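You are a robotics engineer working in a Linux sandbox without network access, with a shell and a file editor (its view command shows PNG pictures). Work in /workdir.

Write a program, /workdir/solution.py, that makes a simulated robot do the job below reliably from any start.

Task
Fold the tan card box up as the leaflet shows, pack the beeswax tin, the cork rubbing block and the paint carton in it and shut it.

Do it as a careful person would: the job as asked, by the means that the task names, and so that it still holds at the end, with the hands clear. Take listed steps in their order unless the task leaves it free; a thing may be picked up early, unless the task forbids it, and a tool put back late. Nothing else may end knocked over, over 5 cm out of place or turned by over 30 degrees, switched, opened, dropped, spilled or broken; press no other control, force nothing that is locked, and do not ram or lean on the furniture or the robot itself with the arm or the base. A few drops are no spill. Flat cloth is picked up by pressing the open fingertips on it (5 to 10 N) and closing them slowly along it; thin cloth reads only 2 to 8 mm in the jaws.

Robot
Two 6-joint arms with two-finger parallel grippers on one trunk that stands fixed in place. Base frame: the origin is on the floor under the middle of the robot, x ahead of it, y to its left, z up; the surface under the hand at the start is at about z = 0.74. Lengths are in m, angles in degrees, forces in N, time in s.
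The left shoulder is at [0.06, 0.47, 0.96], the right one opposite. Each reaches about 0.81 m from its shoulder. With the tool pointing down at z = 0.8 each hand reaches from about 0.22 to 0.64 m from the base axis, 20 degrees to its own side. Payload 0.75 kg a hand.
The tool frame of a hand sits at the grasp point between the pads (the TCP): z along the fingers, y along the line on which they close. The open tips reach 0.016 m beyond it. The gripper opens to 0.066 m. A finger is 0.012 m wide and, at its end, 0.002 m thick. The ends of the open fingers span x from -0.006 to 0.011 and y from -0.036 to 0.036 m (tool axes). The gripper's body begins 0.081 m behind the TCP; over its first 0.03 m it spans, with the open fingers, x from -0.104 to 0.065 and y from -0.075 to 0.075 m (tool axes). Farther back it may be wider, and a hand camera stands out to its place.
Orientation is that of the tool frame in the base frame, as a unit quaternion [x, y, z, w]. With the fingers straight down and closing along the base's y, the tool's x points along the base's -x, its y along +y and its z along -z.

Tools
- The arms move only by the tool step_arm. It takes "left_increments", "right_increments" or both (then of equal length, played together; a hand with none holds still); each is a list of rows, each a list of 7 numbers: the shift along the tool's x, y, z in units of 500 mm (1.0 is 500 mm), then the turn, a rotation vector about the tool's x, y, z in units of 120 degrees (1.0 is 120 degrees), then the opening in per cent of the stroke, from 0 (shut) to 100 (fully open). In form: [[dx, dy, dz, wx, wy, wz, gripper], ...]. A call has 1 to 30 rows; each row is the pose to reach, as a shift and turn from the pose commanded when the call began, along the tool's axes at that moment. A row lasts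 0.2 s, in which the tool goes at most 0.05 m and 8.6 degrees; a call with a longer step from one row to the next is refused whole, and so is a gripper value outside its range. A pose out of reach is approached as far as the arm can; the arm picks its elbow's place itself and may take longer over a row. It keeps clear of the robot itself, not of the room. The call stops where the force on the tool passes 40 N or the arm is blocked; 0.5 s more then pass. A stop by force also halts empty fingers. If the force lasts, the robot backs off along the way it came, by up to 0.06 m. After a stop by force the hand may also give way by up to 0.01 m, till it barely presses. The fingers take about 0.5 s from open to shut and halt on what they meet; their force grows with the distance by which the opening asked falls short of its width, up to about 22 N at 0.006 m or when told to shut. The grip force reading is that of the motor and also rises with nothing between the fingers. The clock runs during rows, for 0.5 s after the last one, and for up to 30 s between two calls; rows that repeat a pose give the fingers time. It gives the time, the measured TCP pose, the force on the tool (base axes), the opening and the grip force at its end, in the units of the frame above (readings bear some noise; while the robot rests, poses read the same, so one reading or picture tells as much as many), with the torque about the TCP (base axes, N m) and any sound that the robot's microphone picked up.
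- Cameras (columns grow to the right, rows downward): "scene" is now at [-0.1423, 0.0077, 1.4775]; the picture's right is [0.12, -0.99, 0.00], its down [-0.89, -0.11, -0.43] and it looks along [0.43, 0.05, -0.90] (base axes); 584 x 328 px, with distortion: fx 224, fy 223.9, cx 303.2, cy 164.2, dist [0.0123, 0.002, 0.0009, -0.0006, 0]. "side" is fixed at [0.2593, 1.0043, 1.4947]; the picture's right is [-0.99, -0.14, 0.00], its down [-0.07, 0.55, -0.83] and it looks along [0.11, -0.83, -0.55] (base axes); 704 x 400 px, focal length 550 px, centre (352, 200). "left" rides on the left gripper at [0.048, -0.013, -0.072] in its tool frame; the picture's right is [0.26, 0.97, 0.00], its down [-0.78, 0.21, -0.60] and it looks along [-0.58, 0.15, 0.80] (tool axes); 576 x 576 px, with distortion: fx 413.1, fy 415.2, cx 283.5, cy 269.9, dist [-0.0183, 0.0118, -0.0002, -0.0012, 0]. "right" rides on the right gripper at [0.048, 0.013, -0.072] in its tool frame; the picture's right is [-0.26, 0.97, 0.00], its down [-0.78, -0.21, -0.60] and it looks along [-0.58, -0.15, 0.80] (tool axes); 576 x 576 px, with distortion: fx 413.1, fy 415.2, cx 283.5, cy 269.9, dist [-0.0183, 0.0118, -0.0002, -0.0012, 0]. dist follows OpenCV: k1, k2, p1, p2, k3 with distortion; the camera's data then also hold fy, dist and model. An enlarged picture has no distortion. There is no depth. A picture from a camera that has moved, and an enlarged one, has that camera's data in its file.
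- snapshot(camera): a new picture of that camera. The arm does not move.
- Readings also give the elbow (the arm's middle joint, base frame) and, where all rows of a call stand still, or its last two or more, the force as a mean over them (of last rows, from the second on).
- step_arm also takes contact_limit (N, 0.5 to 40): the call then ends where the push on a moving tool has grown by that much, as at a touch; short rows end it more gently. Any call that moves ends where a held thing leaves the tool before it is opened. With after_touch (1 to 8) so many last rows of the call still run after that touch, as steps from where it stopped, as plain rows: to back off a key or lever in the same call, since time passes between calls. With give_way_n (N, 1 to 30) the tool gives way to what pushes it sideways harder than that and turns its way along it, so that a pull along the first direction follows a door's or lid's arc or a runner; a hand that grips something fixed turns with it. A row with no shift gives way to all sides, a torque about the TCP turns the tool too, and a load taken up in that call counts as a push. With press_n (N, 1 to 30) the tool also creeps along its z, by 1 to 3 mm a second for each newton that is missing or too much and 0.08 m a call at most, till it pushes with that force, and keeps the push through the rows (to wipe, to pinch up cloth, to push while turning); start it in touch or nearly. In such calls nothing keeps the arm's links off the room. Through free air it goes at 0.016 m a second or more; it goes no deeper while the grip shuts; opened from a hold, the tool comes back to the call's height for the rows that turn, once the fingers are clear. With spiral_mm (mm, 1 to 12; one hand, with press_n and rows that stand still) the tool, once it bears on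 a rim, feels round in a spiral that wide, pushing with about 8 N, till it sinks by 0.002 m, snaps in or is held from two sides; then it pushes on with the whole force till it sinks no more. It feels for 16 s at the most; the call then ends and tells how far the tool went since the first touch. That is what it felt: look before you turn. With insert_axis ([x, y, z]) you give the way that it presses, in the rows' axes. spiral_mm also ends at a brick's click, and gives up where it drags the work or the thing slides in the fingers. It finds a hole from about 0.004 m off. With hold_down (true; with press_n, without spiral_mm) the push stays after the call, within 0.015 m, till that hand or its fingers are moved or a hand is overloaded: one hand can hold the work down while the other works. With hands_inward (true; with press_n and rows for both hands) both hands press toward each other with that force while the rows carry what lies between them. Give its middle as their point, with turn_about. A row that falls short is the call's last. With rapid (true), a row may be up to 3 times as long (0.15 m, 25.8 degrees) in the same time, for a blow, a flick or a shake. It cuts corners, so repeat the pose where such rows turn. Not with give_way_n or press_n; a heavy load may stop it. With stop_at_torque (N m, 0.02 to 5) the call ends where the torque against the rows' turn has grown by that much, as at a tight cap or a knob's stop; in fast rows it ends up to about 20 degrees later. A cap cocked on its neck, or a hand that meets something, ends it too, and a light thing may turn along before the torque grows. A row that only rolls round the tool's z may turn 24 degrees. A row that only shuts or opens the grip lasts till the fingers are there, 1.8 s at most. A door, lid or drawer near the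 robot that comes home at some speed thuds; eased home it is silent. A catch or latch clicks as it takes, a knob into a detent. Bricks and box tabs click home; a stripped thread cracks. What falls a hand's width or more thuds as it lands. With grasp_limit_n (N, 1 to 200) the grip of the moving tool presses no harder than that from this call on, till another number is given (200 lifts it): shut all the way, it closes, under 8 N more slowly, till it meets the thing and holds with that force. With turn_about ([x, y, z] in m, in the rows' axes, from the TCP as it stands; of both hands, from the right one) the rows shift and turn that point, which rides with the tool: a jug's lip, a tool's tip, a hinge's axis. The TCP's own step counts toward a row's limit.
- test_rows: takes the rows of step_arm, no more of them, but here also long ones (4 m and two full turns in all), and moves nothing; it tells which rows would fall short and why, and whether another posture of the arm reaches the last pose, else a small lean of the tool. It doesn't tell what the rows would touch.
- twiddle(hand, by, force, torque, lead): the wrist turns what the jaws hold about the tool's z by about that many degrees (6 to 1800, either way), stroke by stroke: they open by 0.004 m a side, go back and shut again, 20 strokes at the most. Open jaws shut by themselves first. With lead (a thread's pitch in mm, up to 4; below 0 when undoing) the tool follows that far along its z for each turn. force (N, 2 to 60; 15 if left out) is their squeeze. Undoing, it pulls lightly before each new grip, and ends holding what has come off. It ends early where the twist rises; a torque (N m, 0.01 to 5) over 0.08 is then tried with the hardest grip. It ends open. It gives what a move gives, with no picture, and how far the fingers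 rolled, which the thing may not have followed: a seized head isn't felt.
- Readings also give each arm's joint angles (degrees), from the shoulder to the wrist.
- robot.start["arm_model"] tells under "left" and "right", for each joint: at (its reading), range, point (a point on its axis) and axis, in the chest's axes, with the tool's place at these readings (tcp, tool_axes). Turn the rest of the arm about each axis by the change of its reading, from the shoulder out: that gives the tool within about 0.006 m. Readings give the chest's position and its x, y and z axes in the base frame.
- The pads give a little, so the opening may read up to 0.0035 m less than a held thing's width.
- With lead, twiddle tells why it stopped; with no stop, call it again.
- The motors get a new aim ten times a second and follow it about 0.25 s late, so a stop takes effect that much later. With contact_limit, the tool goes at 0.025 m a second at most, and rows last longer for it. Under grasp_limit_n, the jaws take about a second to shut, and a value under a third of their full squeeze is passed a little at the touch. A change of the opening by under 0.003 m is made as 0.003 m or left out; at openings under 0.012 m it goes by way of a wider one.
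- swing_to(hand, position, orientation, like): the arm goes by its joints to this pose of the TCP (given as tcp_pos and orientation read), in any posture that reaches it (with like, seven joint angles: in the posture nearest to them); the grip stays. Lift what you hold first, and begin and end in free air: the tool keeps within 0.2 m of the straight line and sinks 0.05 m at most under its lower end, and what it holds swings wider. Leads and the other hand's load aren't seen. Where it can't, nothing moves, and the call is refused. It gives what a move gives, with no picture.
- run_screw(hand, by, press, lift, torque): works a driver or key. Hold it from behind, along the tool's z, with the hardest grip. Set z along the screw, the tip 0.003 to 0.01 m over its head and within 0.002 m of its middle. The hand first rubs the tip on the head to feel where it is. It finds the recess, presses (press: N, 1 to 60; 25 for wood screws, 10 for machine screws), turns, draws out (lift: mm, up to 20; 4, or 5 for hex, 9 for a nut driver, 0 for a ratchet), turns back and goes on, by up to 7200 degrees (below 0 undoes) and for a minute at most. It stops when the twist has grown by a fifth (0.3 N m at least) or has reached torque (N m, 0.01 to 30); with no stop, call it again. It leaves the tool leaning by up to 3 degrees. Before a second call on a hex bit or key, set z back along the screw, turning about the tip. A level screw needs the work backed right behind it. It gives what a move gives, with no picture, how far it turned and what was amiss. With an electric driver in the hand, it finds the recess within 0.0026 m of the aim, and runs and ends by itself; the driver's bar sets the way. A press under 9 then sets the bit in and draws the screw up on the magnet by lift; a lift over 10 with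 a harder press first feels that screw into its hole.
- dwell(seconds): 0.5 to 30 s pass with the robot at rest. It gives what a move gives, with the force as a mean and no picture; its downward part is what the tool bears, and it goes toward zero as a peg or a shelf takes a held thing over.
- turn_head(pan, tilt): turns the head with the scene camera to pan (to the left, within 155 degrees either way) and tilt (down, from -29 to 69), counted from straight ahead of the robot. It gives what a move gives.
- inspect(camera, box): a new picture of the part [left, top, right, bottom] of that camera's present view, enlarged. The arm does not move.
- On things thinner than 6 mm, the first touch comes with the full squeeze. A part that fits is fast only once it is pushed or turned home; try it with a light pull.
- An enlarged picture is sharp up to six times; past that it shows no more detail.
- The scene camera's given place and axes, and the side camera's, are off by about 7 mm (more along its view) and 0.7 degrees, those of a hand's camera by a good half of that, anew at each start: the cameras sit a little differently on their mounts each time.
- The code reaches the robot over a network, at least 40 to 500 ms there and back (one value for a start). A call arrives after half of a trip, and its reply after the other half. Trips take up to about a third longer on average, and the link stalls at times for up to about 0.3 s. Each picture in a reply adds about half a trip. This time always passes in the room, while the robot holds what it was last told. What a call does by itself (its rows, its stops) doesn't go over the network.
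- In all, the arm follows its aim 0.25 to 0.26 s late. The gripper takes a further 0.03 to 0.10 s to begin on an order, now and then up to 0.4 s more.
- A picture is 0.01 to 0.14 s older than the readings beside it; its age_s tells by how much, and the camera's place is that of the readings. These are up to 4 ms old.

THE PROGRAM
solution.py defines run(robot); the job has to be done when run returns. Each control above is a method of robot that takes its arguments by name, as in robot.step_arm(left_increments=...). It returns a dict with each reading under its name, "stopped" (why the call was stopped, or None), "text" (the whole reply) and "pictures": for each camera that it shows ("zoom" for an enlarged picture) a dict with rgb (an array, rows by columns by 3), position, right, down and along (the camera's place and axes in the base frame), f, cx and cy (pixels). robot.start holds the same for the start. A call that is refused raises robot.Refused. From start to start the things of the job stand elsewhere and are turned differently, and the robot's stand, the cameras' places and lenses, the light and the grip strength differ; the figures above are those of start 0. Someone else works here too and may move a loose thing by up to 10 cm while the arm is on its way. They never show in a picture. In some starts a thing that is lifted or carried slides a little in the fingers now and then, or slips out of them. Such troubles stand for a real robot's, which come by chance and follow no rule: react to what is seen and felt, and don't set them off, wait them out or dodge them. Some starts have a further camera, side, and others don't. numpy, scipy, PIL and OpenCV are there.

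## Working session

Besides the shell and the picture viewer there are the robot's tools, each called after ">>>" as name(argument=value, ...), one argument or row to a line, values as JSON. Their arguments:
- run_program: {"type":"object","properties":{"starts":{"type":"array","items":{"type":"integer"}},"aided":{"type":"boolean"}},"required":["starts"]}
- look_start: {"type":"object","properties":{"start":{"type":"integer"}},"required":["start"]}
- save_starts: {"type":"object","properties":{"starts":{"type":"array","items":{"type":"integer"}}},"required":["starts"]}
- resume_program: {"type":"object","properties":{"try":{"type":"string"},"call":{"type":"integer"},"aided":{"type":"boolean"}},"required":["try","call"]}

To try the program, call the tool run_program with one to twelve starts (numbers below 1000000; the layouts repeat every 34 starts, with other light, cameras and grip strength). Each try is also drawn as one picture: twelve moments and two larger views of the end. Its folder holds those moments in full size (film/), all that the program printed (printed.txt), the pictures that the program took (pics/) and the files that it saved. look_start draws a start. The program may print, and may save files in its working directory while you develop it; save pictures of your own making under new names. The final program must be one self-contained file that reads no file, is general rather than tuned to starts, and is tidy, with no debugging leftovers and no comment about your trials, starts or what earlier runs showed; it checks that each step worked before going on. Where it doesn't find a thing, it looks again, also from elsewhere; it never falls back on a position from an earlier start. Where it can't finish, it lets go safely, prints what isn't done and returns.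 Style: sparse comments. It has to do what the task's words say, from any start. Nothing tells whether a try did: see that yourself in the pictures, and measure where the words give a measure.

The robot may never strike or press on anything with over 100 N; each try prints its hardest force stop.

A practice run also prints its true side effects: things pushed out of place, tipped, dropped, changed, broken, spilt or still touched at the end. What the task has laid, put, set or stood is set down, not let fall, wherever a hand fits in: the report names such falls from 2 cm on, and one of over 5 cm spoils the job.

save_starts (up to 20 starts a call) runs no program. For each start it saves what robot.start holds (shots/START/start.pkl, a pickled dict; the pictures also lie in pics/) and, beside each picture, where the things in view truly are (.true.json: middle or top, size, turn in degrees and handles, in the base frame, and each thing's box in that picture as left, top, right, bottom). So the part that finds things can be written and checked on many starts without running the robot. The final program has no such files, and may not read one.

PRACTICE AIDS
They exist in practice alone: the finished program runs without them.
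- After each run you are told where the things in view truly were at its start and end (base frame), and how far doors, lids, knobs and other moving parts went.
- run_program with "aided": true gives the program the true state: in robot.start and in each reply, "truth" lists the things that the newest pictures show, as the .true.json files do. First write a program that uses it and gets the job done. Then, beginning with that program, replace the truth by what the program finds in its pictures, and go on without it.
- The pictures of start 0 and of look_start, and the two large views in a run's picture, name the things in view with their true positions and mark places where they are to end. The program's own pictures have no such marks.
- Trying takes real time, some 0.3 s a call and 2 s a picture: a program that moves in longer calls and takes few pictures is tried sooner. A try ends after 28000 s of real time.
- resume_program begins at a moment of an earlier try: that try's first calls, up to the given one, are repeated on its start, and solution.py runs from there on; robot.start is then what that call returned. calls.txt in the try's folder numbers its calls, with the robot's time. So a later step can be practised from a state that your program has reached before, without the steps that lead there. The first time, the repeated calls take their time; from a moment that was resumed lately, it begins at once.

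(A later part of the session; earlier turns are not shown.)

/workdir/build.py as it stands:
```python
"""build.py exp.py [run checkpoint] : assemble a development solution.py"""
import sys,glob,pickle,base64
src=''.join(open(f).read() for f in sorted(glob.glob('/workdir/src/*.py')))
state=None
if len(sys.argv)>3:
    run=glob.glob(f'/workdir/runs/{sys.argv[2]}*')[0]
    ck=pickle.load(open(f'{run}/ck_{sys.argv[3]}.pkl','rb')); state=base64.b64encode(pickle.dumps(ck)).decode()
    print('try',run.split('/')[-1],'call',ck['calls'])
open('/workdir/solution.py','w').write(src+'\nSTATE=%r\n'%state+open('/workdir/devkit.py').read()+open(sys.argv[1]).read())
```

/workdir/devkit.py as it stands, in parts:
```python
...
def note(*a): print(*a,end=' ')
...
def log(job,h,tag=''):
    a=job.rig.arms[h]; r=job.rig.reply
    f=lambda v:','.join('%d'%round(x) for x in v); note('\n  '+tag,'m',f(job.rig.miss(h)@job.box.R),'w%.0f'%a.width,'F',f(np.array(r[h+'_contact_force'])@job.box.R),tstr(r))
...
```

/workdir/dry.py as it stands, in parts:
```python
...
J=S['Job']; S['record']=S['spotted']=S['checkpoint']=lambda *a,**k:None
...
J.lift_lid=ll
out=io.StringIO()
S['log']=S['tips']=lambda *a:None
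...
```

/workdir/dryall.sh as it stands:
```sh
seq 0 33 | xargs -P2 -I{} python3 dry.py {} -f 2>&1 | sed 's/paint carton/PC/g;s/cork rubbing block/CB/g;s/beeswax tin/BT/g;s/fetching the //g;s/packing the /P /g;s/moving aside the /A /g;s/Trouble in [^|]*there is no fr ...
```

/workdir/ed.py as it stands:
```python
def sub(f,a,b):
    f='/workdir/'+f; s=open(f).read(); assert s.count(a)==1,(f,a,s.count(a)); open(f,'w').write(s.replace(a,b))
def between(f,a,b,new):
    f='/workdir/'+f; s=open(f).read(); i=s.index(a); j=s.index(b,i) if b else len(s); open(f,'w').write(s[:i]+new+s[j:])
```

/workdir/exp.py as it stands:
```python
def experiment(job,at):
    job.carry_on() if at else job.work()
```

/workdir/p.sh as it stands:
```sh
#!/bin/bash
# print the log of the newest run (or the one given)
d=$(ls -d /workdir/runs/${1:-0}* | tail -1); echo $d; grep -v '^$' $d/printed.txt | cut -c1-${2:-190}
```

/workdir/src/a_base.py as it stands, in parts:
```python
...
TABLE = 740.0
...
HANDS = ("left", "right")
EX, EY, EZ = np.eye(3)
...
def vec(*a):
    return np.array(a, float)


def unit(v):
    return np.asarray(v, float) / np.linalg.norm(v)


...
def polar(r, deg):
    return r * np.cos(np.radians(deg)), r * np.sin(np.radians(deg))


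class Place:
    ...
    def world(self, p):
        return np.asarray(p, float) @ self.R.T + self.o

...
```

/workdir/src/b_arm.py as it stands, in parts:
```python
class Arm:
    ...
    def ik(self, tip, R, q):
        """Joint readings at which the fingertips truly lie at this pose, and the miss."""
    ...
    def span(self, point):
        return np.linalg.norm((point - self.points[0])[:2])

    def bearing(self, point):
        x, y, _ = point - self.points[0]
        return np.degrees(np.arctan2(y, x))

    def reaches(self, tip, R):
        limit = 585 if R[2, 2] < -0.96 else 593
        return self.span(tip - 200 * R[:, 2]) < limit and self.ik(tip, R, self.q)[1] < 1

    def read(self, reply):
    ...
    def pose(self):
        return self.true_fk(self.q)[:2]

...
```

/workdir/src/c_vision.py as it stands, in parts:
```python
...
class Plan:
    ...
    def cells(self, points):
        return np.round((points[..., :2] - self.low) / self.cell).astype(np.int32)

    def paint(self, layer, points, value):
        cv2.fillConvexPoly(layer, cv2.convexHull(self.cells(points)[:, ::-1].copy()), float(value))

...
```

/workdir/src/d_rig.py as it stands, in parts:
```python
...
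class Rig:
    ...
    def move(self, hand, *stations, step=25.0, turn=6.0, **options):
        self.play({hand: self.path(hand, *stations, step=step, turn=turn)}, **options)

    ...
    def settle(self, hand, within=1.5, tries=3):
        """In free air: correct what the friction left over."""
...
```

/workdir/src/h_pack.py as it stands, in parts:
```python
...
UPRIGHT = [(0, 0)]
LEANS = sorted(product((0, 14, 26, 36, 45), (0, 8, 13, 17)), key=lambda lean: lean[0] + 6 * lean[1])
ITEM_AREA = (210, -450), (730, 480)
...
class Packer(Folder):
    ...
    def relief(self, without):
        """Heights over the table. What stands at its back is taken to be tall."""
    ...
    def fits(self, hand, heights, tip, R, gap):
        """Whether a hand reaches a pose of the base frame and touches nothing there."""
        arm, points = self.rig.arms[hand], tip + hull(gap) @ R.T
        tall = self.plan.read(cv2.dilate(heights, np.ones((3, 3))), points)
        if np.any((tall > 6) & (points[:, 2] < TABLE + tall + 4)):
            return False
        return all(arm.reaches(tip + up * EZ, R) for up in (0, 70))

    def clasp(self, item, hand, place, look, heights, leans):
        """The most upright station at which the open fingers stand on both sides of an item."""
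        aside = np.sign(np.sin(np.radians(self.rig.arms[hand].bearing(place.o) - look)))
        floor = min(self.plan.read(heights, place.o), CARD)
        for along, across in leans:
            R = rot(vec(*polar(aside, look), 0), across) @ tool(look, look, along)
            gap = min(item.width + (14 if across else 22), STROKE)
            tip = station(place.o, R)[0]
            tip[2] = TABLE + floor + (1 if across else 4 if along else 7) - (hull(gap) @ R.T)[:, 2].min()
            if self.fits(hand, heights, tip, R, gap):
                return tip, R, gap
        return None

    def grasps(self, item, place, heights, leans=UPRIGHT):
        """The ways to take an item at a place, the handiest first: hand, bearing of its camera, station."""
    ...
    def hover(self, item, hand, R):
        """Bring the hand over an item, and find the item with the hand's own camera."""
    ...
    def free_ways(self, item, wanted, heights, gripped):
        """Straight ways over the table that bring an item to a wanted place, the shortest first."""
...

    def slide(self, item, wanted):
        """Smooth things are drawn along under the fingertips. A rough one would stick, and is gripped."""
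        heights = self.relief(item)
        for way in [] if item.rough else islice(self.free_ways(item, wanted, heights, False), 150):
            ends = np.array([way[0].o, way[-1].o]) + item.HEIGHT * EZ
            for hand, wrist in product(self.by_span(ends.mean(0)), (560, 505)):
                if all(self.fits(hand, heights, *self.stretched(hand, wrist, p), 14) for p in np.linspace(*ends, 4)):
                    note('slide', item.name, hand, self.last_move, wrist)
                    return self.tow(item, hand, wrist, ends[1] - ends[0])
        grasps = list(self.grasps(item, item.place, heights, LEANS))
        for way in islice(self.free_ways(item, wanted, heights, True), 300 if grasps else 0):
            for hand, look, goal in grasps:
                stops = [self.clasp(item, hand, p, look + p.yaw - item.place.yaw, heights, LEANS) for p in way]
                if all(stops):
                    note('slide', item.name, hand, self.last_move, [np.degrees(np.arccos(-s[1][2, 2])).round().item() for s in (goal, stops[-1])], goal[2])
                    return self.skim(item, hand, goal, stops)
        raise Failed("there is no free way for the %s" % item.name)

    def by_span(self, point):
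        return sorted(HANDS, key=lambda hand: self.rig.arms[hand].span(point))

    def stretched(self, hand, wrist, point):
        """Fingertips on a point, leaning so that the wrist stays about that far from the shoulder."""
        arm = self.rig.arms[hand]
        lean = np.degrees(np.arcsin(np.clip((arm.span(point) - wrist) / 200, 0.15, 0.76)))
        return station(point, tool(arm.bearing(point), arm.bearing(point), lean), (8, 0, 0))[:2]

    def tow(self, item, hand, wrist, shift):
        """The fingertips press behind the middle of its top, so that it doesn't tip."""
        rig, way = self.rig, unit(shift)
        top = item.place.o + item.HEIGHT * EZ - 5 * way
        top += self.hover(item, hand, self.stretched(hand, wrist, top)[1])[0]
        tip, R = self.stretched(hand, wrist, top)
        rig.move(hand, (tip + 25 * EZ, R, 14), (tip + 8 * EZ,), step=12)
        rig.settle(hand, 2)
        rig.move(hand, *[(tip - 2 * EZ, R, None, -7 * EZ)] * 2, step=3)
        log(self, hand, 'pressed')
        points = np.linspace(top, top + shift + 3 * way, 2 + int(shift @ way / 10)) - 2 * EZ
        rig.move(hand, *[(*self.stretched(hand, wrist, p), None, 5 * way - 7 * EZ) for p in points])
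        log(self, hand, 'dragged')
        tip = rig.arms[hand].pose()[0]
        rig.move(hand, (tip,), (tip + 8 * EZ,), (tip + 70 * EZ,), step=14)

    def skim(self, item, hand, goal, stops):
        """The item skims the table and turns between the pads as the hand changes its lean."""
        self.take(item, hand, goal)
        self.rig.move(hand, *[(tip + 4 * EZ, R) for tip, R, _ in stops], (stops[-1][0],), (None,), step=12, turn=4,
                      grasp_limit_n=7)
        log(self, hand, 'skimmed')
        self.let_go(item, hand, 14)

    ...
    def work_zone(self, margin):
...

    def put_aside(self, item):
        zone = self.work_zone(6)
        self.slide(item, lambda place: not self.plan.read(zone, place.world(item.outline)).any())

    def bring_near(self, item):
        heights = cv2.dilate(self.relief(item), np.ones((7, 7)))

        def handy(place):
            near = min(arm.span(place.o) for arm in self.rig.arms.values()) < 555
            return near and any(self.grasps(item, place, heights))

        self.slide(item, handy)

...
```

```bash
cd /workdir && cat > e1.py <<'E'
from ed import *
f='src/h_pack.py'
between(f,"    def slide(self, item, wanted):","        grasps = list(",'''    def slide(self, item, wanted):
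        """Move an item over the table: with the fingertips if there is a way for that, else gripped."""
        heights = self.relief(item)
        for way in islice(self.free_ways(item, wanted, heights, False), 200):
            shift = way[-1].o - way[0].o
            for hand, wrist in product(self.by_span(way[0].o + shift / 2), (560, 505)):
                outward = unit(shift) @ (*polar(1, self.rig.arms[hand].bearing(way[0].o)), 0)
                poses = [self.stretched(hand, wrist, p) for p in np.linspace(*self.stroke(item, shift), 4)]
                if abs(outward) >= 0.7 * item.rough and all(self.fits(hand, heights, *pose, 16) for pose in poses):
                    note('slide', item.name, hand, self.last_move, wrist)
                    return self.tow(item, hand, wrist, shift)
''')
between(f,"    def tow(self, item, hand, wrist, shift):","    def skim(",'''    def stroke(self, item, shift):
        """The fingertips' way. They press on a smooth thing's top; a rough one would stick, so they stand behind it."""
        way, middle = unit(shift), item.place.o
        if not item.rough:
            return middle + item.HEIGHT * EZ - 5 * way, middle + item.HEIGHT * EZ + shift - 2 * way
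        rim = item.place.world(item.outline) - middle
        depth = np.max(rim[np.abs(rim @ np.cross(way, EZ)) < 16] @ -way)
        return middle + 11 * EZ - (depth + 12) * way, middle + 11 * EZ + shift - (depth + 2) * way

    def tow(self, item, hand, wrist, shift):
        rig, way, press = self.rig, unit(shift), 0 if item.rough else 1
        ends = self.stroke(item, shift) + self.hover(item, hand, self.stretched(hand, wrist, item.place.o)[1])[0]
        tip, R = self.stretched(hand, wrist, ends[0])
        rig.move(hand, (tip + 30 * EZ, R, 16), (tip + (8 if press else 14) * EZ,), step=12)
        rig.settle(hand, 2)
        rig.move(hand, *[(tip - 2 * press * EZ, R, None, -7 * press * EZ)] * 2, step=3)
        log(self, hand, 'pressed')
        points = np.linspace(*ends, 2 + int(shift @ way / 10)) - 2 * press * EZ
        rig.move(hand, *[(*self.stretched(hand, wrist, p), None, press * (5 * way - 7 * EZ)) for p in points])
        log(self, hand, 'dragged')
        tip = rig.arms[hand].pose()[0]
        rig.move(hand, (tip,), (tip + 8 * EZ - 4 * way * item.rough,), (tip + 70 * EZ,), step=14)

''')
sub(f,"(0, 8, 13, 17)), key","(0, 7)), key")
sub(f,"(1 if across else 4 if along else 7)","(4 if along or across else 7)")
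sub(f,"(14 if across else 22)","(16 if across else 22)")
sub('src/b_arm.py',"        limit = 585 if R[2, 2] < -0.96 else 593\n","")
sub('src/b_arm.py',"< limit and","< 588 and")
E
python3 e1.py && python3 build.py exp.py && bash dryall.sh | sort -n | sed 's/| P [A-Z][A-Z] [lr] \[[^]]*\] //g'; python3 build.py exp.py 062_start7 520
```

```text
0 A PC l (8,24,0) 560 | A CB r (16,0,0) 560 | A BT l (96,0,0) 560 | BT l (-72,40,0) 505 | CB r (-96,-56,0) 560 | E
1 A CB l (40,0,0) 560 | BT r (-48,-32,0) 560 | CB l (-72,160,0) 560 | E
2 A PC l (48,24,0) 560 | BT r (-64,-32,0) 560 | CB l (-88,88,0) 560 | E
3 A PC l (24,0,0) 560 | A BT r (32,0,0) 560 | CB r (-80,-48,0) 560 | PC l (-88,80,0) 560 | E
4 A PC l (-24,144,0) 505 | A CB l (56,0,0) 560 | BT r (-48,-48,0) 505 | CB l (-40,176,0) 505 | E
5 A CB l (32,0,0) 560 | A BT r (24,0,0) 560 | BT r (-48,-48,0) 505 | PC l (-64,24,0) 505 | CB l (-80,72,0) 505 | E
6 A PC l (16,24,0) 560 | A CB l (48,0,0) 505 | A BT r (16,0,0) 505 | BT r (-56,-32,0) 505 | CB NOWAY CB | CB NOWAY CB | CB NOWAY CB | CB NOWAY CB | CB NOWAY CB | CB NOWAY CB | LED CB doesn't s
7 P BT r [-44. 0.] | CB r (-96,-48,0) 560 | PC l (-88,80,0) 560 | E
8 A PC l (24,24,0) 560 | A CB l (40,0,0) 560 | A BT r (40,0,0) 560 | CB l (-80,32,0) 560 | BT r (-96,-96,0) 560 | E
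9 P PC l [34. 26.] | BT r (-48,-24,0) 560 | CB l (-48,48,0) 560 | E
10 A CB l (88,16,0) 560 | CB l (-32,24,0) 505 | BT l (-40,16,0) 560 | PC l (-96,104,0) 560 | E
11 A PC l (48,40,0) 560 | CB l (-64,56,0) 560 | E
12 A PC l (40,0,0) 560 | A CB l (16,0,0) 560 | BT r (-56,-48,0) 560 | PC l (-72,64,0) 560 | CB r (-56,-176,0) 560 | E
13 A PC l (16,0,0) 560 | A CB l (40,0,0) 560 | BT l (-40,16,0) 505 | CB l (-48,168,0) 560 | E
14 A PC l (40,48,0) 560 | A CB l (48,0,0) 560 | CB l (-80,56,0) 560 | BT r (-96,-64,0) 560 | E
15 A PC l (48,16,0) 505 | A CB l (-8,24,0) 560 | A BT r (8,-8,0) 505 | BT r (-64,-32,0) 505 | PC NOWAY PC | PC NOWAY PC | PC NOWAY PC | PC NOWAY PC | PC NOWAY PC | PC NOWAY PC | LED PC doesn
16 A PC l (24,0,0) 560 | A CB r (32,16,0) 560 | CB r (-48,-48,0) 505 | PC l (-72,64,0) 560 | E
17 A CB r (64,0,0) 560 | A BT l (24,0,0) 505 | BT l (-72,64,0) 505 | CB r (-104,-96,0) 560 | E
18 A PC l (48,0,0) 560 | A CB r (16,-24,0) [0,0] 62 | A BT r (32,0,0) 560 | BT r (-64,-64,0) 560 | PC l (-80,56,0) 560 | E
19 A PC l (56,-32,0) 560 | CB r (-80,-48,0) 560 | PC l (-88,88,0) 560 | E
20 A PC l (16,48,0) 560 | A CB r (40,0,0) 560 | CB r (-40,-16,0) [26,0] 62 | BT l (-104,96,0) 560 | E
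21 A PC l (24,32,0) 505 | A CB r (88,0,0) 560 | PC l (-40,16,0) 505 | CB r (-48,-16,0) 505 | E
22 A CB l (72,-32,0) 560 | A BT r (8,16,0) 505 | BT r (-40,-40,0) 560 | PC l (-56,48,0) 505 | CB r (-88,-88,0) 560 | E
23 A PC l (16,0,0) 560 | A CB r (40,0,0) 560 | A BT r (48,0,0) 505 | BT r (-40,-16,0) 505 | PC l (-40,40,0) 560 | CB r (-104,-72,0) 560 | E
24 A PC l (16,0,0) 560 | CB r (-96,-48,0) 560 | PC l (-96,56,0) 560 | E
25 A PC l (104,56,0) 560 | A BT l (16,0,0) 560 | PC l (-40,16,0) 560 | CB r (-72,-48,0) 560 | BT l (-96,88,0) 560 | E
26 A PC l (24,32,0) 560 | A CB l (72,0,0) 560 | BT r (-40,-32,0) 560 | PC l (-48,24,0) 560 | CB l (-64,136,0) 560 | E
27 A PC l (64,72,0) 560 | A CB l (64,0,0) 505 | A BT r (16,0,0) 560 | BT r (-48,-16,0) 560 | CB l (-80,32,0) 505 | E
28 A PC l (32,0,0) 505 | A CB r (48,-80,50) [26,45] 62 | A BT r (72,0,0) [14,45] 66 | BT r (-48,-24,0) [45,26] 66 | CB r (-64,-40,0) [45,0] 56 | PC l (-80,72,0) 560 | E
29 A PC l (136,64,0) 505 | PC l (-32,24,0) 505 | CB r (-56,-24,0) 505 | E
30 A PC l (24,32,0) 560 | A CB l (-224,176,0) 505 | A BT r (48,0,0) 505 | BT r (-96,-96,0) 505 | E
31 A BT r (16,0,0) 560 | CB l (-40,16,0) 505 | BT r (-56,-24,0) 560 | E
32 A BT r (24,24,0) 560 | BT r (-40,-40,0) 560 | PC l (-48,32,0) 560 | CB l (-112,64,0) 560 | E
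33 A PC l (32,8,0) 560 | PC l (-32,32,0) 560 | BT r (-88,-48,0) 505 | CB l (-152,16,0) 560 | E
try 062_start7 call 520
```

>>> resume_program(
  try="062_start7",
  call=520,
  aided=true,
)

```text
start 7: the program ran to its end; ended at 1202 s after 100 calls; force stops 0; side effects: none; picture: runs/063_start7/film.png
truly, at the start (base frame, m): tan card box middle [0.382, -0.002, 0.741], turned -179.0 degrees; beeswax tin middle [0.594, -0.267, 0.75], turned 9.0 degrees; tan card box inside top [0.382, -0.004, 0.743], turned -179.0 degrees; cork rubbing block middle [0.614, -0.112, 0.75], turned 108.0 degrees; paint carton middle [0.589, 0.057, 0.75], turned -151.0 degrees; tan card box front wall middle [0.38, 0.109, 0.741], turned to -0.0 degrees (shut 90.0, open 0.0); tan card box wall top middle [0.38, 0.137, 0.741], turned to -0.0 degrees (shut 90.0, open 0.0); tan card box right front ear middle [0.264, 0.108, 0.741], turned to -0.0 degrees (shut 90.0, open 0.0); tan card box right side middle [0.266, -0.005, 0.741], turned to 0.0 degrees (shut 90.0, open 0.0); tan card box inner wall middle [0.379, 0.164, 0.741], turned to -0.0 degrees (shut 90.0, open 0.0); tan card box left front ear middle [0.496, 0.112, 0.741], turned to -0.0 degrees (shut 90.0, open 0.0); tan card box left side middle [0.499, 0.0, 0.741], turned to 0.0 degrees (shut 90.0, open 0.0); tan card box back wall middle [0.385, -0.114, 0.741], turned to -0.0 degrees (shut 90.0, open 0.0); tan card box right lid wing middle [0.281, -0.225, 0.741], turned to 0.0 degrees (shut 90.0, open 0.0); tan card box right back ear middle [0.269, -0.115, 0.741], turned to 0.0 degrees (shut 90.0, open 0.0); tan card box lid middle [0.387, -0.22, 0.741], turned to 0.0 degrees (shut 90.0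, open 0.0)
truly, at the end (base frame, m): tan card box middle [0.322, 0.015, 0.741], turned 179.0 degrees; beeswax tin middle [0.276, 0.015, 0.753], turned -52.0 degrees; tan card box inside top [0.322, 0.013, 0.743], turned 179.0 degrees; cork rubbing block middle [0.357, -0.021, 0.753], turned 0.0 degrees; paint carton middle [0.357, 0.042, 0.753], turned 179.0 degrees; tapered walnut key middle [0.582, 0.395, 0.757], turned -90.0 degrees; brass pivot pin middle [0.579, 0.479, 0.756], turned -90.0 degrees; tapered walnut key middle [0.582, 0.353, 0.757], turned -90.0 degrees; walnut treadle bar middle [0.582, 0.437, 0.756], turned -90.0 degrees; pin rest middle [0.582, 0.395, 0.747], turned -90.0 degrees; tapered walnut key middle [0.582, 0.311, 0.757], turned -90.0 degrees; tan card box wall top middle [0.323, 0.098, 0.791], turned to 83.2 degrees (shut 90.0, open 0.0); tan card box front wall middle [0.323, 0.102, 0.766], turned to 89.5 degrees (shut 90.0, open 0.0); tan card box lid flap middle [0.323, 0.09, 0.774], turned to 88.1 degrees (shut 90.0, open 0.0); tan card box inner wall middle [0.323, 0.095, 0.767], turned to 95.9 degrees (shut 90.0, open 0.0); tan card box back wall middle [0.321, -0.073, 0.766], turned to 87.3 degrees (shut 90.0, open 0.0)
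truly, parts that move: tan card box front wall turns from 90 (shut) to 0 (open) degrees: -0 at the start, -0 to 90.6 on the way, 89.5 at the end; tan card box wall top turns from 90 (shut) to 0 (open) degrees: -0 at the start, -0 to 83.2 on the way, 83.2 at the end; tan card box right front ear turns from 90 (shut) to 0 (open) degrees: -0 at the start, -0 to -0 on the way, -0 at the end; tan card box right side turns from 90 (shut) to 0 (open) degrees: 0 at the start, 0 to 89.5 on the way, 89.5 at the end; tan card box inner wall turns from 90 (shut) to 0 (open) degrees: -0 at the start, -0 to 96.3 on the way, 95.9 at the end; tan card box left front ear turns from 90 (shut) to 0 (open) degrees: -0 at the start, -0 to -0 on the way, -0 at the end; tan card box left side turns from 90 (shut) to 0 (open) degrees: 0 at the start, 0 to 89.5 on the way, 89.5 at the end; tan card box back wall turns from 90 (shut) to 0 (open) degrees: -0 at the start, -0 to 90.5 on the way, 87.3 at the end
4,-9,4  
  dragged m 1,2,4 w16 F 15,10,-3  
  = (323,4,-1.8)  #572 cork (535,-183,-60.0) 0.97 e[ 0. -6.] 
>> packing the cork rubbing block cork (535,-188,-60.0) 0.90 e[  0. -11.] 
  gripped g16 m 0,1,-1 w39 F 12,7,0  
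  over m 0,0,0 w39 F -6,-10,1 RS=89 FW=90 
  down m -1,-1,0 w39 F -7,-11,6  
  = (323,4,-1.8)  #590 cork (361,-33,-2.0) 0.77 e[ 7. -8.] 
>> shutting the lid sight 87 [ 3.7  0.3 -2.7] 
  stands m -1,0,3 w11 F -2,3,17  
  lifted m 2,-3,-1 w3 F -7,-12,1 LID=15 FL=64 
  let go m 0,0,-2 w30 F 0,-1,-6 LID=-1 FL=72 
  under m 3,-11,-3 w0 F -8,-24,10 box=320,12,-1 FW=91 LID=-2 FL=76 
  lid54 m 0,-3,-3 w0 F -6,-10,3 box=321,13,-1 RBE=90 FW=90 BW=90 LID=53 
  lid62 m 0,-3,-3 w0 F -6,-13,6 box=321,14,-1 FW=89 LID=61 FL=86 
  lid70 m 1,-4,-3 w0 F -5,-13,6 LBE=90 FW=90 LID=70 FL=103 
  lid79 m 2,-3,-2 w0 F -5,-13,6 LID=80 FL=111 
  down m 1,-3,-1 w0 F -3,-7,10 LID=92 FL=88 
  = (325,7,-1.1) back 88(87) lid 91(91) flap 88(88) box=322,15,-1 BW=87 #620 
DONE
clock 1202 real 242 cpu 11
```

```bash
cd /workdir && ./p.sh | head -40
```

```text
/workdir/runs/063_start7
#520 
  pain (361,31,-2.0) 0.96 e[ 6. -7.] cork (634,-112,-68.0) 0.97 e[ 0. -7.] bees (280,6,-102.0) 0.99 e[ 7. -6.] 
>> fetching the cork rubbing block slide cork rubbing block right (-104, -64, 0) 560 cork (632,-118,-68.0) 0.94 e[ -2. -13.] 
  pressed m 0,0,3 w16 F -14,-8,6 box=319,11,-2 LS=89 LBE=87 LW=93 
  dragged m 2,1,4 w16 F 14,9,-4 RBE=88 WT=83 IW=96 FL=76 RW=89 
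  = (323,4,-1.8)  #530 cork (624,-119,-66.0) 0.97 e[ 0. -8.] 
>> fetching the cork rubbing block slide cork rubbing block right (-96, -56, 0) 560 cork (623,-124,-66.0) 0.94 e[ -1. -13.] 
  pressed m 1,0,2 w16 F -14,-10,5  
  dragged m 2,1,5 w16 F 16,9,-4  
  = (323,4,-1.8)  #540 cork (611,-127,-64.0) 0.97 e[ 0. -8.] 
>> fetching the cork rubbing block slide cork rubbing block right (-72, -64, 0) 560 cork (610,-132,-66.0) 0.93 e[ -1. -13.] 
  pressed m -1,-1,0 w16 F -14,-9,4  
  dragged m 1,1,4 w16 F 17,10,-4  
  = (323,4,-1.8)  #550 cork (596,-142,-60.0) 0.97 e[ 1. -8.] 
>> fetching the cork rubbing block slide cork rubbing block right (-64, -40, 0) 560 cork (594,-146,-60.0) 0.94 e[ -1. -12.] 
  pressed m -1,0,1 w16 F -8,-5,3  
  dragged m 2,2,6 w16 F 14,11,-2  
  = (323,4,-1.8)  #560 cork (576,-154,-58.0) 0.97 e[ 0. -7.] 
>> fetching the cork rubbing block slide cork rubbing block right (-40, -32, 0) 560 cork (575,-160,-60.0) 0.94 e[ -1. -13.] 
  pressed m -1,1,-1 w16 F -14,-9,4  
  dragged m 1,2,4 w16 F 15,10,-3  
  = (323,4,-1.8)  #572 cork (535,-183,-60.0) 0.97 e[ 0. -6.] 
>> packing the cork rubbing block cork (535,-188,-60.0) 0.90 e[  0. -11.] 
  gripped g16 m 0,1,-1 w39 F 12,7,0  
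  over m 0,0,0 w39 F -6,-10,1 RS=89 FW=90 
  down m -1,-1,0 w39 F -7,-11,6  
  = (323,4,-1.8)  #590 cork (361,-33,-2.0) 0.77 e[ 7. -8.] 
>> shutting the lid sight 87 [ 3.7  0.3 -2.7] 
  stands m -1,0,3 w11 F -2,3,17  
  lifted m 2,-3,-1 w3 F -7,-12,1 LID=15 FL=64 
  let go m 0,0,-2 w30 F 0,-1,-6 LID=-1 FL=72 
  under m 3,-11,-3 w0 F -8,-24,10 box=320,12,-1 FW=91 LID=-2 FL=76 
  lid54 m 0,-3,-3 w0 F -6,-10,3 box=321,13,-1 RBE=90 FW=90 BW=90 LID=53 
  lid62 m 0,-3,-3 w0 F -6,-13,6 box=321,14,-1 FW=89 LID=61 FL=86 
  lid70 m 1,-4,-3 w0 F -5,-13,6 LBE=90 FW=90 LID=70 FL=103 
  lid79 m 2,-3,-2 w0 F -5,-13,6 LID=80 FL=111 
  down m 1,-3,-1 w0 F -3,-7,10 LID=92 FL=88 
  = (325,7,-1.1) back 88(87) lid 91(91) flap 88(88) box=322,15,-1 BW=87 #620 
DONE
```

View /workdir/runs/063_start7/film.png

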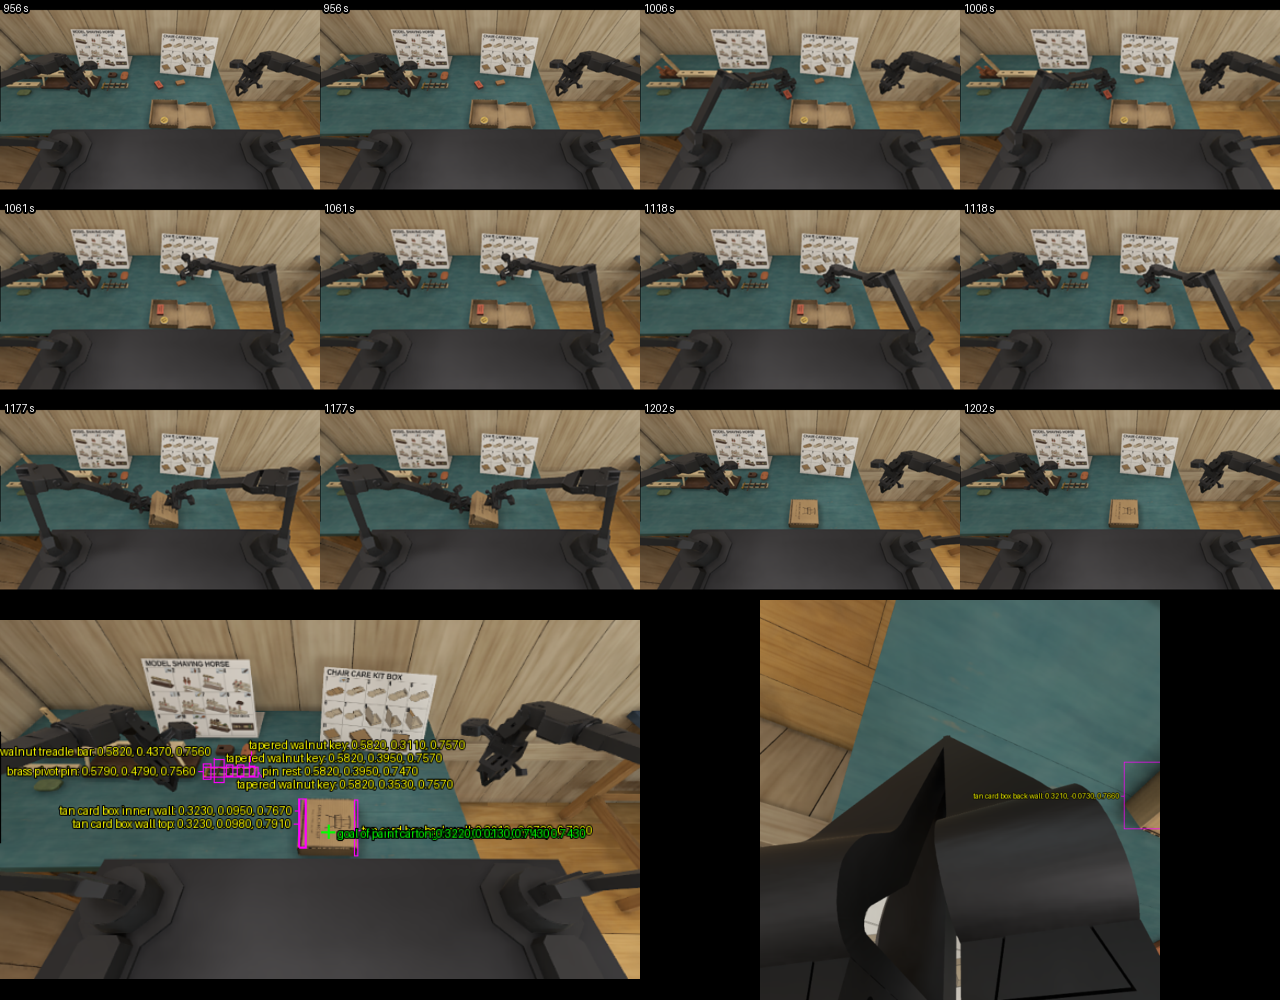

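```bash
cd /workdir && cat > e1.py <<'E'
from ed import *
f='src/h_pack.py'
between(f,"    def slide(self, item, wanted):","        grasps = list(",'''    def slide(self, item, wanted):
        """Move an item over the table: with the fingertips if there is a way for that, else gripped."""
        heights = self.relief(item)
        for way in islice(self.free_ways(item, wanted, heights, False), 250):
            shift = way[-1].o - way[0].o
            for hand, wrist in product(self.by_span(way[0].o + shift / 2), (560, 505)):
                stroke = self.stroke(item, hand, shift)
                if stroke and all(self.fits(hand, heights, *self.stretched(hand, wrist, p), 16)
                                  for p in np.linspace(*stroke[:2], 4)):
                    note('slide', item.name, hand, self.last_move, wrist)
                    return self.tow(item, hand, wrist, *stroke)
''')
between(f,"    def stroke(self, item, shift):","    def skim(",'''    def stroke(self, item, hand, shift):
        """Where the fingertips begin and end, and how hard they press. They go on top of a smooth thing.
        A rough one would stick, so they push it away from the shoulder or hook it in by its far edge."""
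        way, middle = unit(shift), item.place.o
        if not item.rough:
            top = middle + (item.HEIGHT - 2) * EZ
            return top - 5 * way, top + shift - 2 * way, 7
        outward = way @ (*polar(1, self.rig.arms[hand].bearing(middle)), 0)
        if abs(outward) < 0.7:
            return None
        outline = item.place.world(item.outline) - middle
        edge = middle + np.min(outline[np.abs(outline @ np.cross(way, EZ)) < 16] @ way) * way
        height, press = (9, 0) if outward > 0 else (6, 4)
        return edge + height * EZ - 14 * way, edge + height * EZ + shift - 4 * way, press

    def tow(self, item, hand, wrist, start, end, press):
        rig, way = self.rig, unit(end - start)
        shift = self.hover(item, hand, self.stretched(hand, wrist, item.place.o)[1])[0]
        points = np.linspace(start, end, 2 + int((end - start) @ way / 10)) + shift
        tip, R = self.stretched(hand, wrist, points[0])
        over = vec(*tip[:2], TABLE + item.HEIGHT + 8)
        rig.move(hand, (over + 18 * EZ, R, 16), (over,), step=12)
        rig.settle(hand, 2)
        rig.move(hand, *[(tip, R, None, -press * EZ)] * 2, step=3)
        log(self, hand, 'pressed')
        rig.move(hand, *[(*self.stretched(hand, wrist, p), None, press * (0.7 * way - EZ)) for p in points])
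        log(self, hand, 'dragged')
        tip = rig.arms[hand].pose()[0]
        rig.move(hand, (tip,), (tip + 8 * EZ - 4 * way * item.rough,), (tip + 70 * EZ,), step=14)

''')
E
python3 e1.py && python3 build.py exp.py && cat > t23.py <<'E'
import sys,cv2,numpy as np
sys.argv=['dry.py',sys.argv[1],'-f']+sys.argv[2:]
src=open('/workdir/dry.py').read().replace("out=io.StringIO()","""
_fw=J.slide
def sl(self,item,wanted):
    try: _fw(self,item,wanted)
    except S['Failed']:
        h=self.relief(item); im=np.dstack([np.clip(h*4,0,255),self.work_zone(6)*100,(h>0)*120]).astype(np.uint8)
        l=np.zeros(h.shape,np.float32); self.plan.paint(l,item.place.world(item.outline),1); im[l>0]=(255,255,255)
        ws=list(itertools.islice(self.free_ways(item,wanted,h,False),250))
        for w in ws: im[tuple(self.plan.cells(w[-1].o))]=(0,255,255)
        cv2.imwrite('/workdir/m.png',cv2.resize(im[::-1,::-1],None,fx=2,fy=2,interpolation=0))
        print(item.place,len(ws),[round(a.span(item.place.o)) for a in self.rig.arms.values()],file=sys.stderr)
        for w in ws[:3]:
          for hand in S['HANDS']:
            st=self.stroke(item,hand,w[-1].o-w[0].o); arm=self.rig.arms[hand]
            if st:
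              for wr in(560,505):
                P=[self.stretched(hand,wr,p) for p in np.linspace(*st[:2],4)]
                print(hand,wr,[(round(arm.span(t-200*R[:,2])),round(arm.ik(t,R,arm.q)[1]),round(arm.ik(t+(0,0,70),R,arm.q)[1]),self.fits(hand,h,t,R,16)) for t,R in P],file=sys.stderr)
        os._exit(0)
J.slide=sl
out=io.StringIO()""")
exec(src)
E
python3 t23.py 6 | cut -c1-200; cp m.png m7.png; python3 t23.py 15 2>&1 | head -9| cut -c1-200; python3 -c "
import cv2,numpy as np;cv2.imwrite('m.png',np.hstack([cv2.imread('m7.png'),cv2.imread('m.png')]))"
```

```text
(596,80,111.0) 250 [663, 768]
left 560 [(567, 0, 0, False), (567, 0, 0, False), (568, 0, 0, False), (534, 0, 0, True)]
left 505 [(521, 0, 0, False), (511, 0, 0, True), (512, 0, 0, True), (513, 0, 0, True)]
right 560 [(622, 50, 58, False), (617, 65, 60, False), (614, 92, 40, False), (613, 97, 33, False)]
right 505 [(622, 50, 58, False), (617, 65, 60, False), (614, 92, 40, False), (613, 97, 33, False)]
left 560 [(567, 0, 0, False), (567, 0, 0, False), (568, 0, 0, False), (532, 0, 0, True)]
left 505 [(521, 0, 0, False), (511, 0, 0, True), (512, 0, 0, True), (513, 0, 0, True)]
right 560 [(622, 53, 33, False), (614, 97, 37, False), (607, 74, 0, False), (602, 54, 0, False)]
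right 505 [(622, 53, 33, False), (614, 97, 37, False), (607, 74, 0, False), (602, 54, 0, False)](601,127,54.0) 250 [641, 806]
left 560 [(567, 0, 0, False), (567, 0, 0, False), (568, 0, 0, False), (556, 0, 0, False)]
left 505 [(528, 0, 0, False), (511, 0, 0, True), (512, 0, 0, True), (512, 0, 0, True)]
left 560 [(567, 0, 0, False), (567, 0, 0, False), (568, 0, 0, False), (555, 0, 0, False)]
left 505 [(529, 0, 0, False), (511, 0, 0, True), (512, 0, 0, True), (512, 0, 0, True)]
left 560 [(567, 0, 0, False), (567, 0, 0, False), (568, 0, 0, False), (555, 0, 0, False)]
left 505 [(528, 0, 0, False), (511, 0, 0, True), (512, 0, 0, True), (512, 0, 0, True)]
```

View /workdir/m.png

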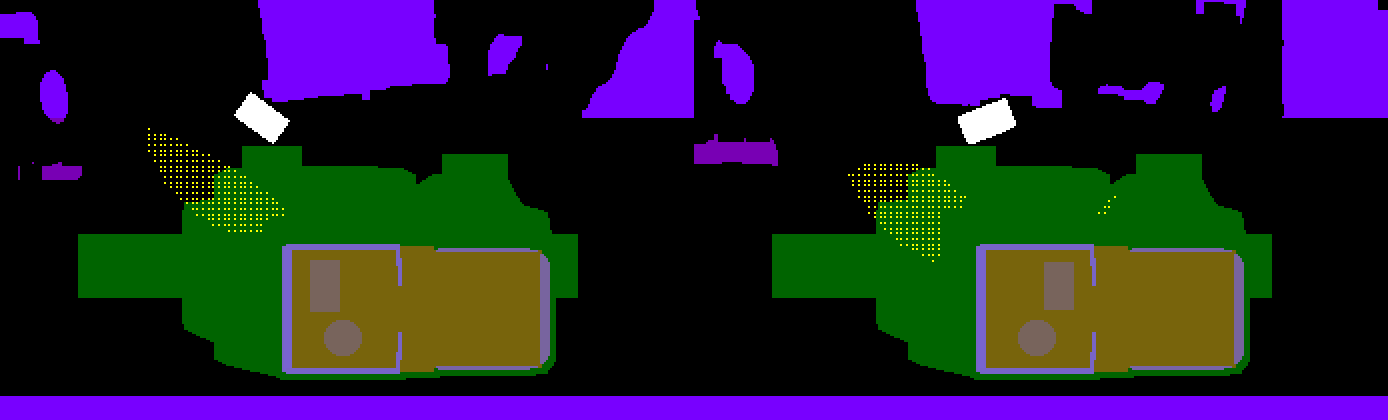

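```bash
cd /workdir && cat > e1.py <<'E'
from ed import *
f='src/h_pack.py'
between(f,"            shift = way[-1].o - way[0].o\n","        grasps = list(",'''            for towing in self.towings(item, item.place, way[-1].o - way[0].o, heights):
                note('slide', item.name, towing[0], self.last_move, towing[1])
                return self.tow(item, *towing)
''')
between(f,"    def by_span(self, point):","    def stretched",'')
between(f,"    def stroke(self, item, hand, shift):","    def tow(",'''    def stroke(self, item, place, hand, shift):
        """Where the fingertips begin and end, and how hard they press. They go on top of a smooth thing.
        A rough one would stick, so they push it away from the shoulder or hook it in by its far edge."""
        way = unit(shift)
        if not item.rough:
            top = place.o + (item.HEIGHT - 2) * EZ
            return top - 5 * way, top + shift - 2 * way, 7
        outward = way @ (*polar(1, self.rig.arms[hand].bearing(place.o)), 0)
        if abs(outward) < 0.7:
            return None
        outline = place.world(item.outline) - place.o
        edge = place.o + np.min(outline[np.abs(outline @ np.cross(way, EZ)) < 16] @ way) * way
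        height, press = (9, 0) if outward > 0 else (6, 4)
        return edge + height * EZ - 14 * way, edge + height * EZ + shift - 4 * way, press

    def towings(self, item, place, shift, heights):
        """The strokes by which a hand can shift an item from a place."""
        for hand, wrist in product(sorted(HANDS, key=lambda h: self.rig.arms[h].span(place.o + shift / 2)), (560, 505)):
            stroke = self.stroke(item, place, hand, shift)
            if stroke and all(self.fits(hand, heights, *self.stretched(hand, wrist, p), 16)
                              for p in np.linspace(*stroke[:2], 4)):
                yield hand, wrist, *stroke

''')
between(f,"    def put_aside(self, item):","    def bring_near",'''    def put_aside(self, item):
        """Out of the work's way, to a place from which it can be fetched again."""
        zone, heights = self.work_zone(6), cv2.dilate(self.relief(item), np.ones((5, 5)))

        def parked(place):
            shifts = [vec(*polar(-20, arm.bearing(place.o)), 0) for arm in self.rig.arms.values()]
            return (not self.plan.read(zone, place.world(item.outline)).any()
                    and any(any(self.towings(item, place, shift, heights)) for shift in shifts))

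        self.slide(item, parked)

''')
E
python3 e1.py && python3 build.py exp.py && time bash dryall.sh | sort -n | sed 's/| P [A-Z][A-Z] [lr] \[[^]]*\] //g;s/ 5[06][05] / /g'
```

```text
0 A PC l (8,24,0) | A CB r (16,0,0) | A BT l (96,0,0) | BT l (-72,40,0) | CB r (-96,-56,0) | E
1 A CB l (40,24,-25) [36,36] 62 | BT r (-48,-32,0) | CB l (-88,88,0) | E
2 A PC l (48,24,0) | BT r (-64,-32,0) | CB l (-88,88,0) | E
3 A PC l (24,0,0) | A BT r (32,0,0) | CB r (-80,-48,0) | PC l (-88,80,0) | E
4 A PC l (-24,144,0) | A CB NOWAY CB | A CB NOWAY CB | A CB NOWAY CB | A CB NOWAY CB | A CB NOWAY CB | BT r (-48,-48,0) | CB l (-40,104,0) | E
5 A CB l (-56,184,0) | A BT r (24,0,0) | BT r (-48,-48,0) | PC l (-64,24,0) | E
6 A PC l (16,24,0) | A CB l (40,48,0) [16,16] 56 | A BT r (16,0,0) | CB l (-48,32,0) | BT r (-56,-32,0) | E
7 P BT r [-44. 0.] | CB r (-96,-48,0) | PC l (-88,80,0) | E
8 A PC l (24,24,0) | A CB l (40,0,0) | A BT r (40,0,0) | CB l (-80,32,0) | BT r (-96,-96,0) | E
9 P PC l [34. 26.] | BT r (-48,-24,0) | CB l (-48,48,0) | E
10 A CB l (88,16,0) | CB l (-32,24,0) | BT l (-40,16,0) | PC l (-96,104,0) | E
11 A PC l (48,40,0) | CB l (-64,56,0) | E
12 A PC l (40,0,0) | A CB NOWAY CB | A CB NOWAY CB | A CB NOWAY CB | A CB NOWAY CB | A CB NOWAY CB | BT r (-56,-48,0) | PC l (-72,64,0) | CB r (-72,-128,0) | P CB r [ 34. -33.]
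13 A PC l (16,0,0) | A CB r (40,24,0) | BT l (-40,16,0) | CB l (-88,88,0) | E
14 A PC l (40,48,0) | A CB l (48,0,0) | CB l (-80,56,0) | BT r (-96,-64,0) | E
15 A PC l (32,-72,0) | A CB l (-8,24,0) | A BT r (8,-8,0) | BT r (-64,-32,0) | PC r (-104,-96,0) | E
16 A PC l (24,0,0) | A CB r (32,16,0) | CB r (-48,-48,0) | PC l (-72,64,0) | E
17 A CB r (64,0,0) | A BT l (24,0,0) | BT l (-72,64,0) | CB r (-104,-96,0) | E
18 A PC l (48,0,0) | A CB r (40,88,0) [0,7] 62 | A BT r (32,0,0) | CB r (-40,-16,0) | BT r (-64,-64,0) | PC l (-80,56,0) | E
19 A PC l (56,-32,0) | CB r (-80,-48,0) | PC l (-88,88,0) | E
20 A PC l (16,48,0) | A CB r (40,24,0) | CB r (-40,-40,0) | BT l (-104,96,0) | E
21 A PC l (24,32,0) | A CB r (88,0,0) | PC l (-40,16,0) | CB r (-48,-16,0) | E
22 A CB NOWAY CB | A CB NOWAY CB | A CB NOWAY CB | A CB NOWAY CB | A CB NOWAY CB | A BT r (8,16,0) | BT r (-40,-40,0) | PC l (-56,48,0) | CB l (-48,96,0) |
23 A PC l (16,0,0) | A CB r (40,0,0) | A BT r (48,8,0) | BT r (-40,-24,0) | PC l (-40,40,0) | CB r (-104,-72,0) | E
24 A PC l (16,0,0) | CB r (-96,-48,0) | PC l (-96,56,0) | E
25 A PC l (104,56,0) | A BT l (16,0,0) | PC l (-40,16,0) | CB r (-72,-48,0) | BT l (-96,88,0) | E
26 A PC l (24,32,0) | A CB l (72,-48,0) | BT r (-40,-32,0) | PC l (-48,24,0) | CB r (-96,-88,0) | E
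27 A PC l (64,72,0) | A CB l (56,24,0) [14,14] 62 | A BT r (16,0,0) | BT r (-48,-16,0) | CB l (-56,32,0) | E
28 A PC l (32,0,0) | A CB NOWAY CB | A CB NOWAY CB | A CB NOWAY CB | A CB NOWAY CB | A CB NOWAY CB | A BT r (-32,-160,0) [14,0] 66 | CB r (-48,-80,0) | PC l (-80,72,0) | P PC l [
29 A PC l (136,64,0) | PC l (-32,24,0) | CB r (-56,-24,0) | E
30 A PC l (24,32,0) | A CB l (-224,176,0) | A BT l (48,240,0) [36,26] 66 | E
31 A BT r (16,0,0) | CB l (-40,16,0) | BT r (-56,-24,0) | E
32 A BT r (24,24,0) | BT r (-40,-40,0) | PC l (-48,32,0) | CB l (-112,64,0) | E
33 A PC l (32,8,0) | PC l (-32,32,0) | BT r (-88,-48,0) | CB l (-160,8,0) | E
real	4m46.923s
user	8m53.334s
sys	0m2.656s
```

```bash
cd /workdir && cat > e1.py <<'E'
from ed import *
f='src/h_pack.py'
between(f,"        def parked(place):","        self.slide(item, parked)",'''        def parked(place):
            if self.plan.read(zone, place.world(item.outline)).any():
                return False
            shifts = [vec(*polar(-20, arm.bearing(place.o)), 0) for arm in self.rig.arms.values()]
            return (any(any(self.towings(item, place, shift, heights)) for shift in shifts)
                    or any(self.grasps(item, place, heights, LEANS[:5])))

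''')
E
python3 e1.py && python3 build.py exp.py && sed -i 's/^seq 0 33/echo ${@:-$(seq 0 33)} | tr " " "\\n"/' dryall.sh && python3 -c "
from itertools import product
print(sorted(product((0, 14, 26, 36, 45), (0, 7)), key=lambda lean: lean[0] + 6 * lean[1]))"; time bash dryall.sh 4 12 22 28 1 13 17 23 26 5 30| sort -n | sed 's/| P [A-Z][A-Z] [lr] \[[^]]*\] //g;s/ 5[06][05] / /g'
```

```text
[(0, 0), (14, 0), (26, 0), (36, 0), (0, 7), (45, 0), (14, 7), (26, 7), (36, 7), (45, 7)]
1 A CB r (40,24,0) | BT r (-48,-32,0) | CB l (-88,96,0) | E
4 A PC l (-24,144,0) | A CB l (56,184,0) [26,26] 62 | CB l (-40,0,0) [26,0] 62 | BT r (-48,-48,0) | E
5 A CB l (32,0,0) | A BT r (24,0,0) | BT r (-48,-48,0) | PC l (-64,24,0) | CB l (-80,72,0) | E
12 A PC l (40,0,0) | A CB r (16,32,0) | BT r (-56,-48,0) | PC l (-72,64,0) | CB l (-64,128,0) | E
13 A PC l (16,0,0) | A CB r (40,24,0) | BT l (-40,16,0) | CB l (-88,88,0) | E
17 A CB r (64,0,0) | A BT l (24,0,0) | BT l (-72,64,0) | CB r (-104,-96,0) | E
22 A CB l (72,-32,0) | A BT r (8,16,0) | BT r (-40,-40,0) | PC l (-56,48,0) | CB r (-88,-88,0) | E
23 A PC l (16,0,0) | A CB r (40,0,0) | A BT r (48,0,0) | BT r (-40,-16,0) | PC l (-40,40,0) | CB r (-104,-72,0) | E
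26 A PC l (24,32,0) | A CB l (72,-48,0) | BT r (-40,-32,0) | PC l (-48,24,0) | CB r (-96,-88,0) | E
28 A PC l (32,0,0) | A CB NOWAY CB | A CB NOWAY CB | A CB NOWAY CB | A CB NOWAY CB | A CB NOWAY CB | A BT r (56,64,0) [14,45] 66 | BT r (-48,-32,0) [45,26] 66 | CB r (-48,-80,0) | PC
30 A PC l (24,32,0) | A CB l (-224,176,0) | A BT l (48,200,0) [36,36] 66 | BT l (-24,24,0) [36,26] 66 | E
real	1m42.815s
user	2m29.277s
sys	0m0.594s
```

```bash
cd /workdir && sed -i 's/LEANS\[:5\]/LEANS/' src/h_pack.py && python3 build.py exp.py && bash dryall.sh 28
```

```text
28 A PC l (32,0,0) 505 | A CB NOWAY CB | A CB NOWAY CB | A CB NOWAY CB | A CB NOWAY CB | A CB NOWAY CB | A BT r (72,0,0) [14,45] 66 | BT r (-48,8,0) [45,26] 66 | P BT r [-44. 0.] | CB r (-48,-80,0) 560 | P CB r [ 34. -33.] | PC l 
```

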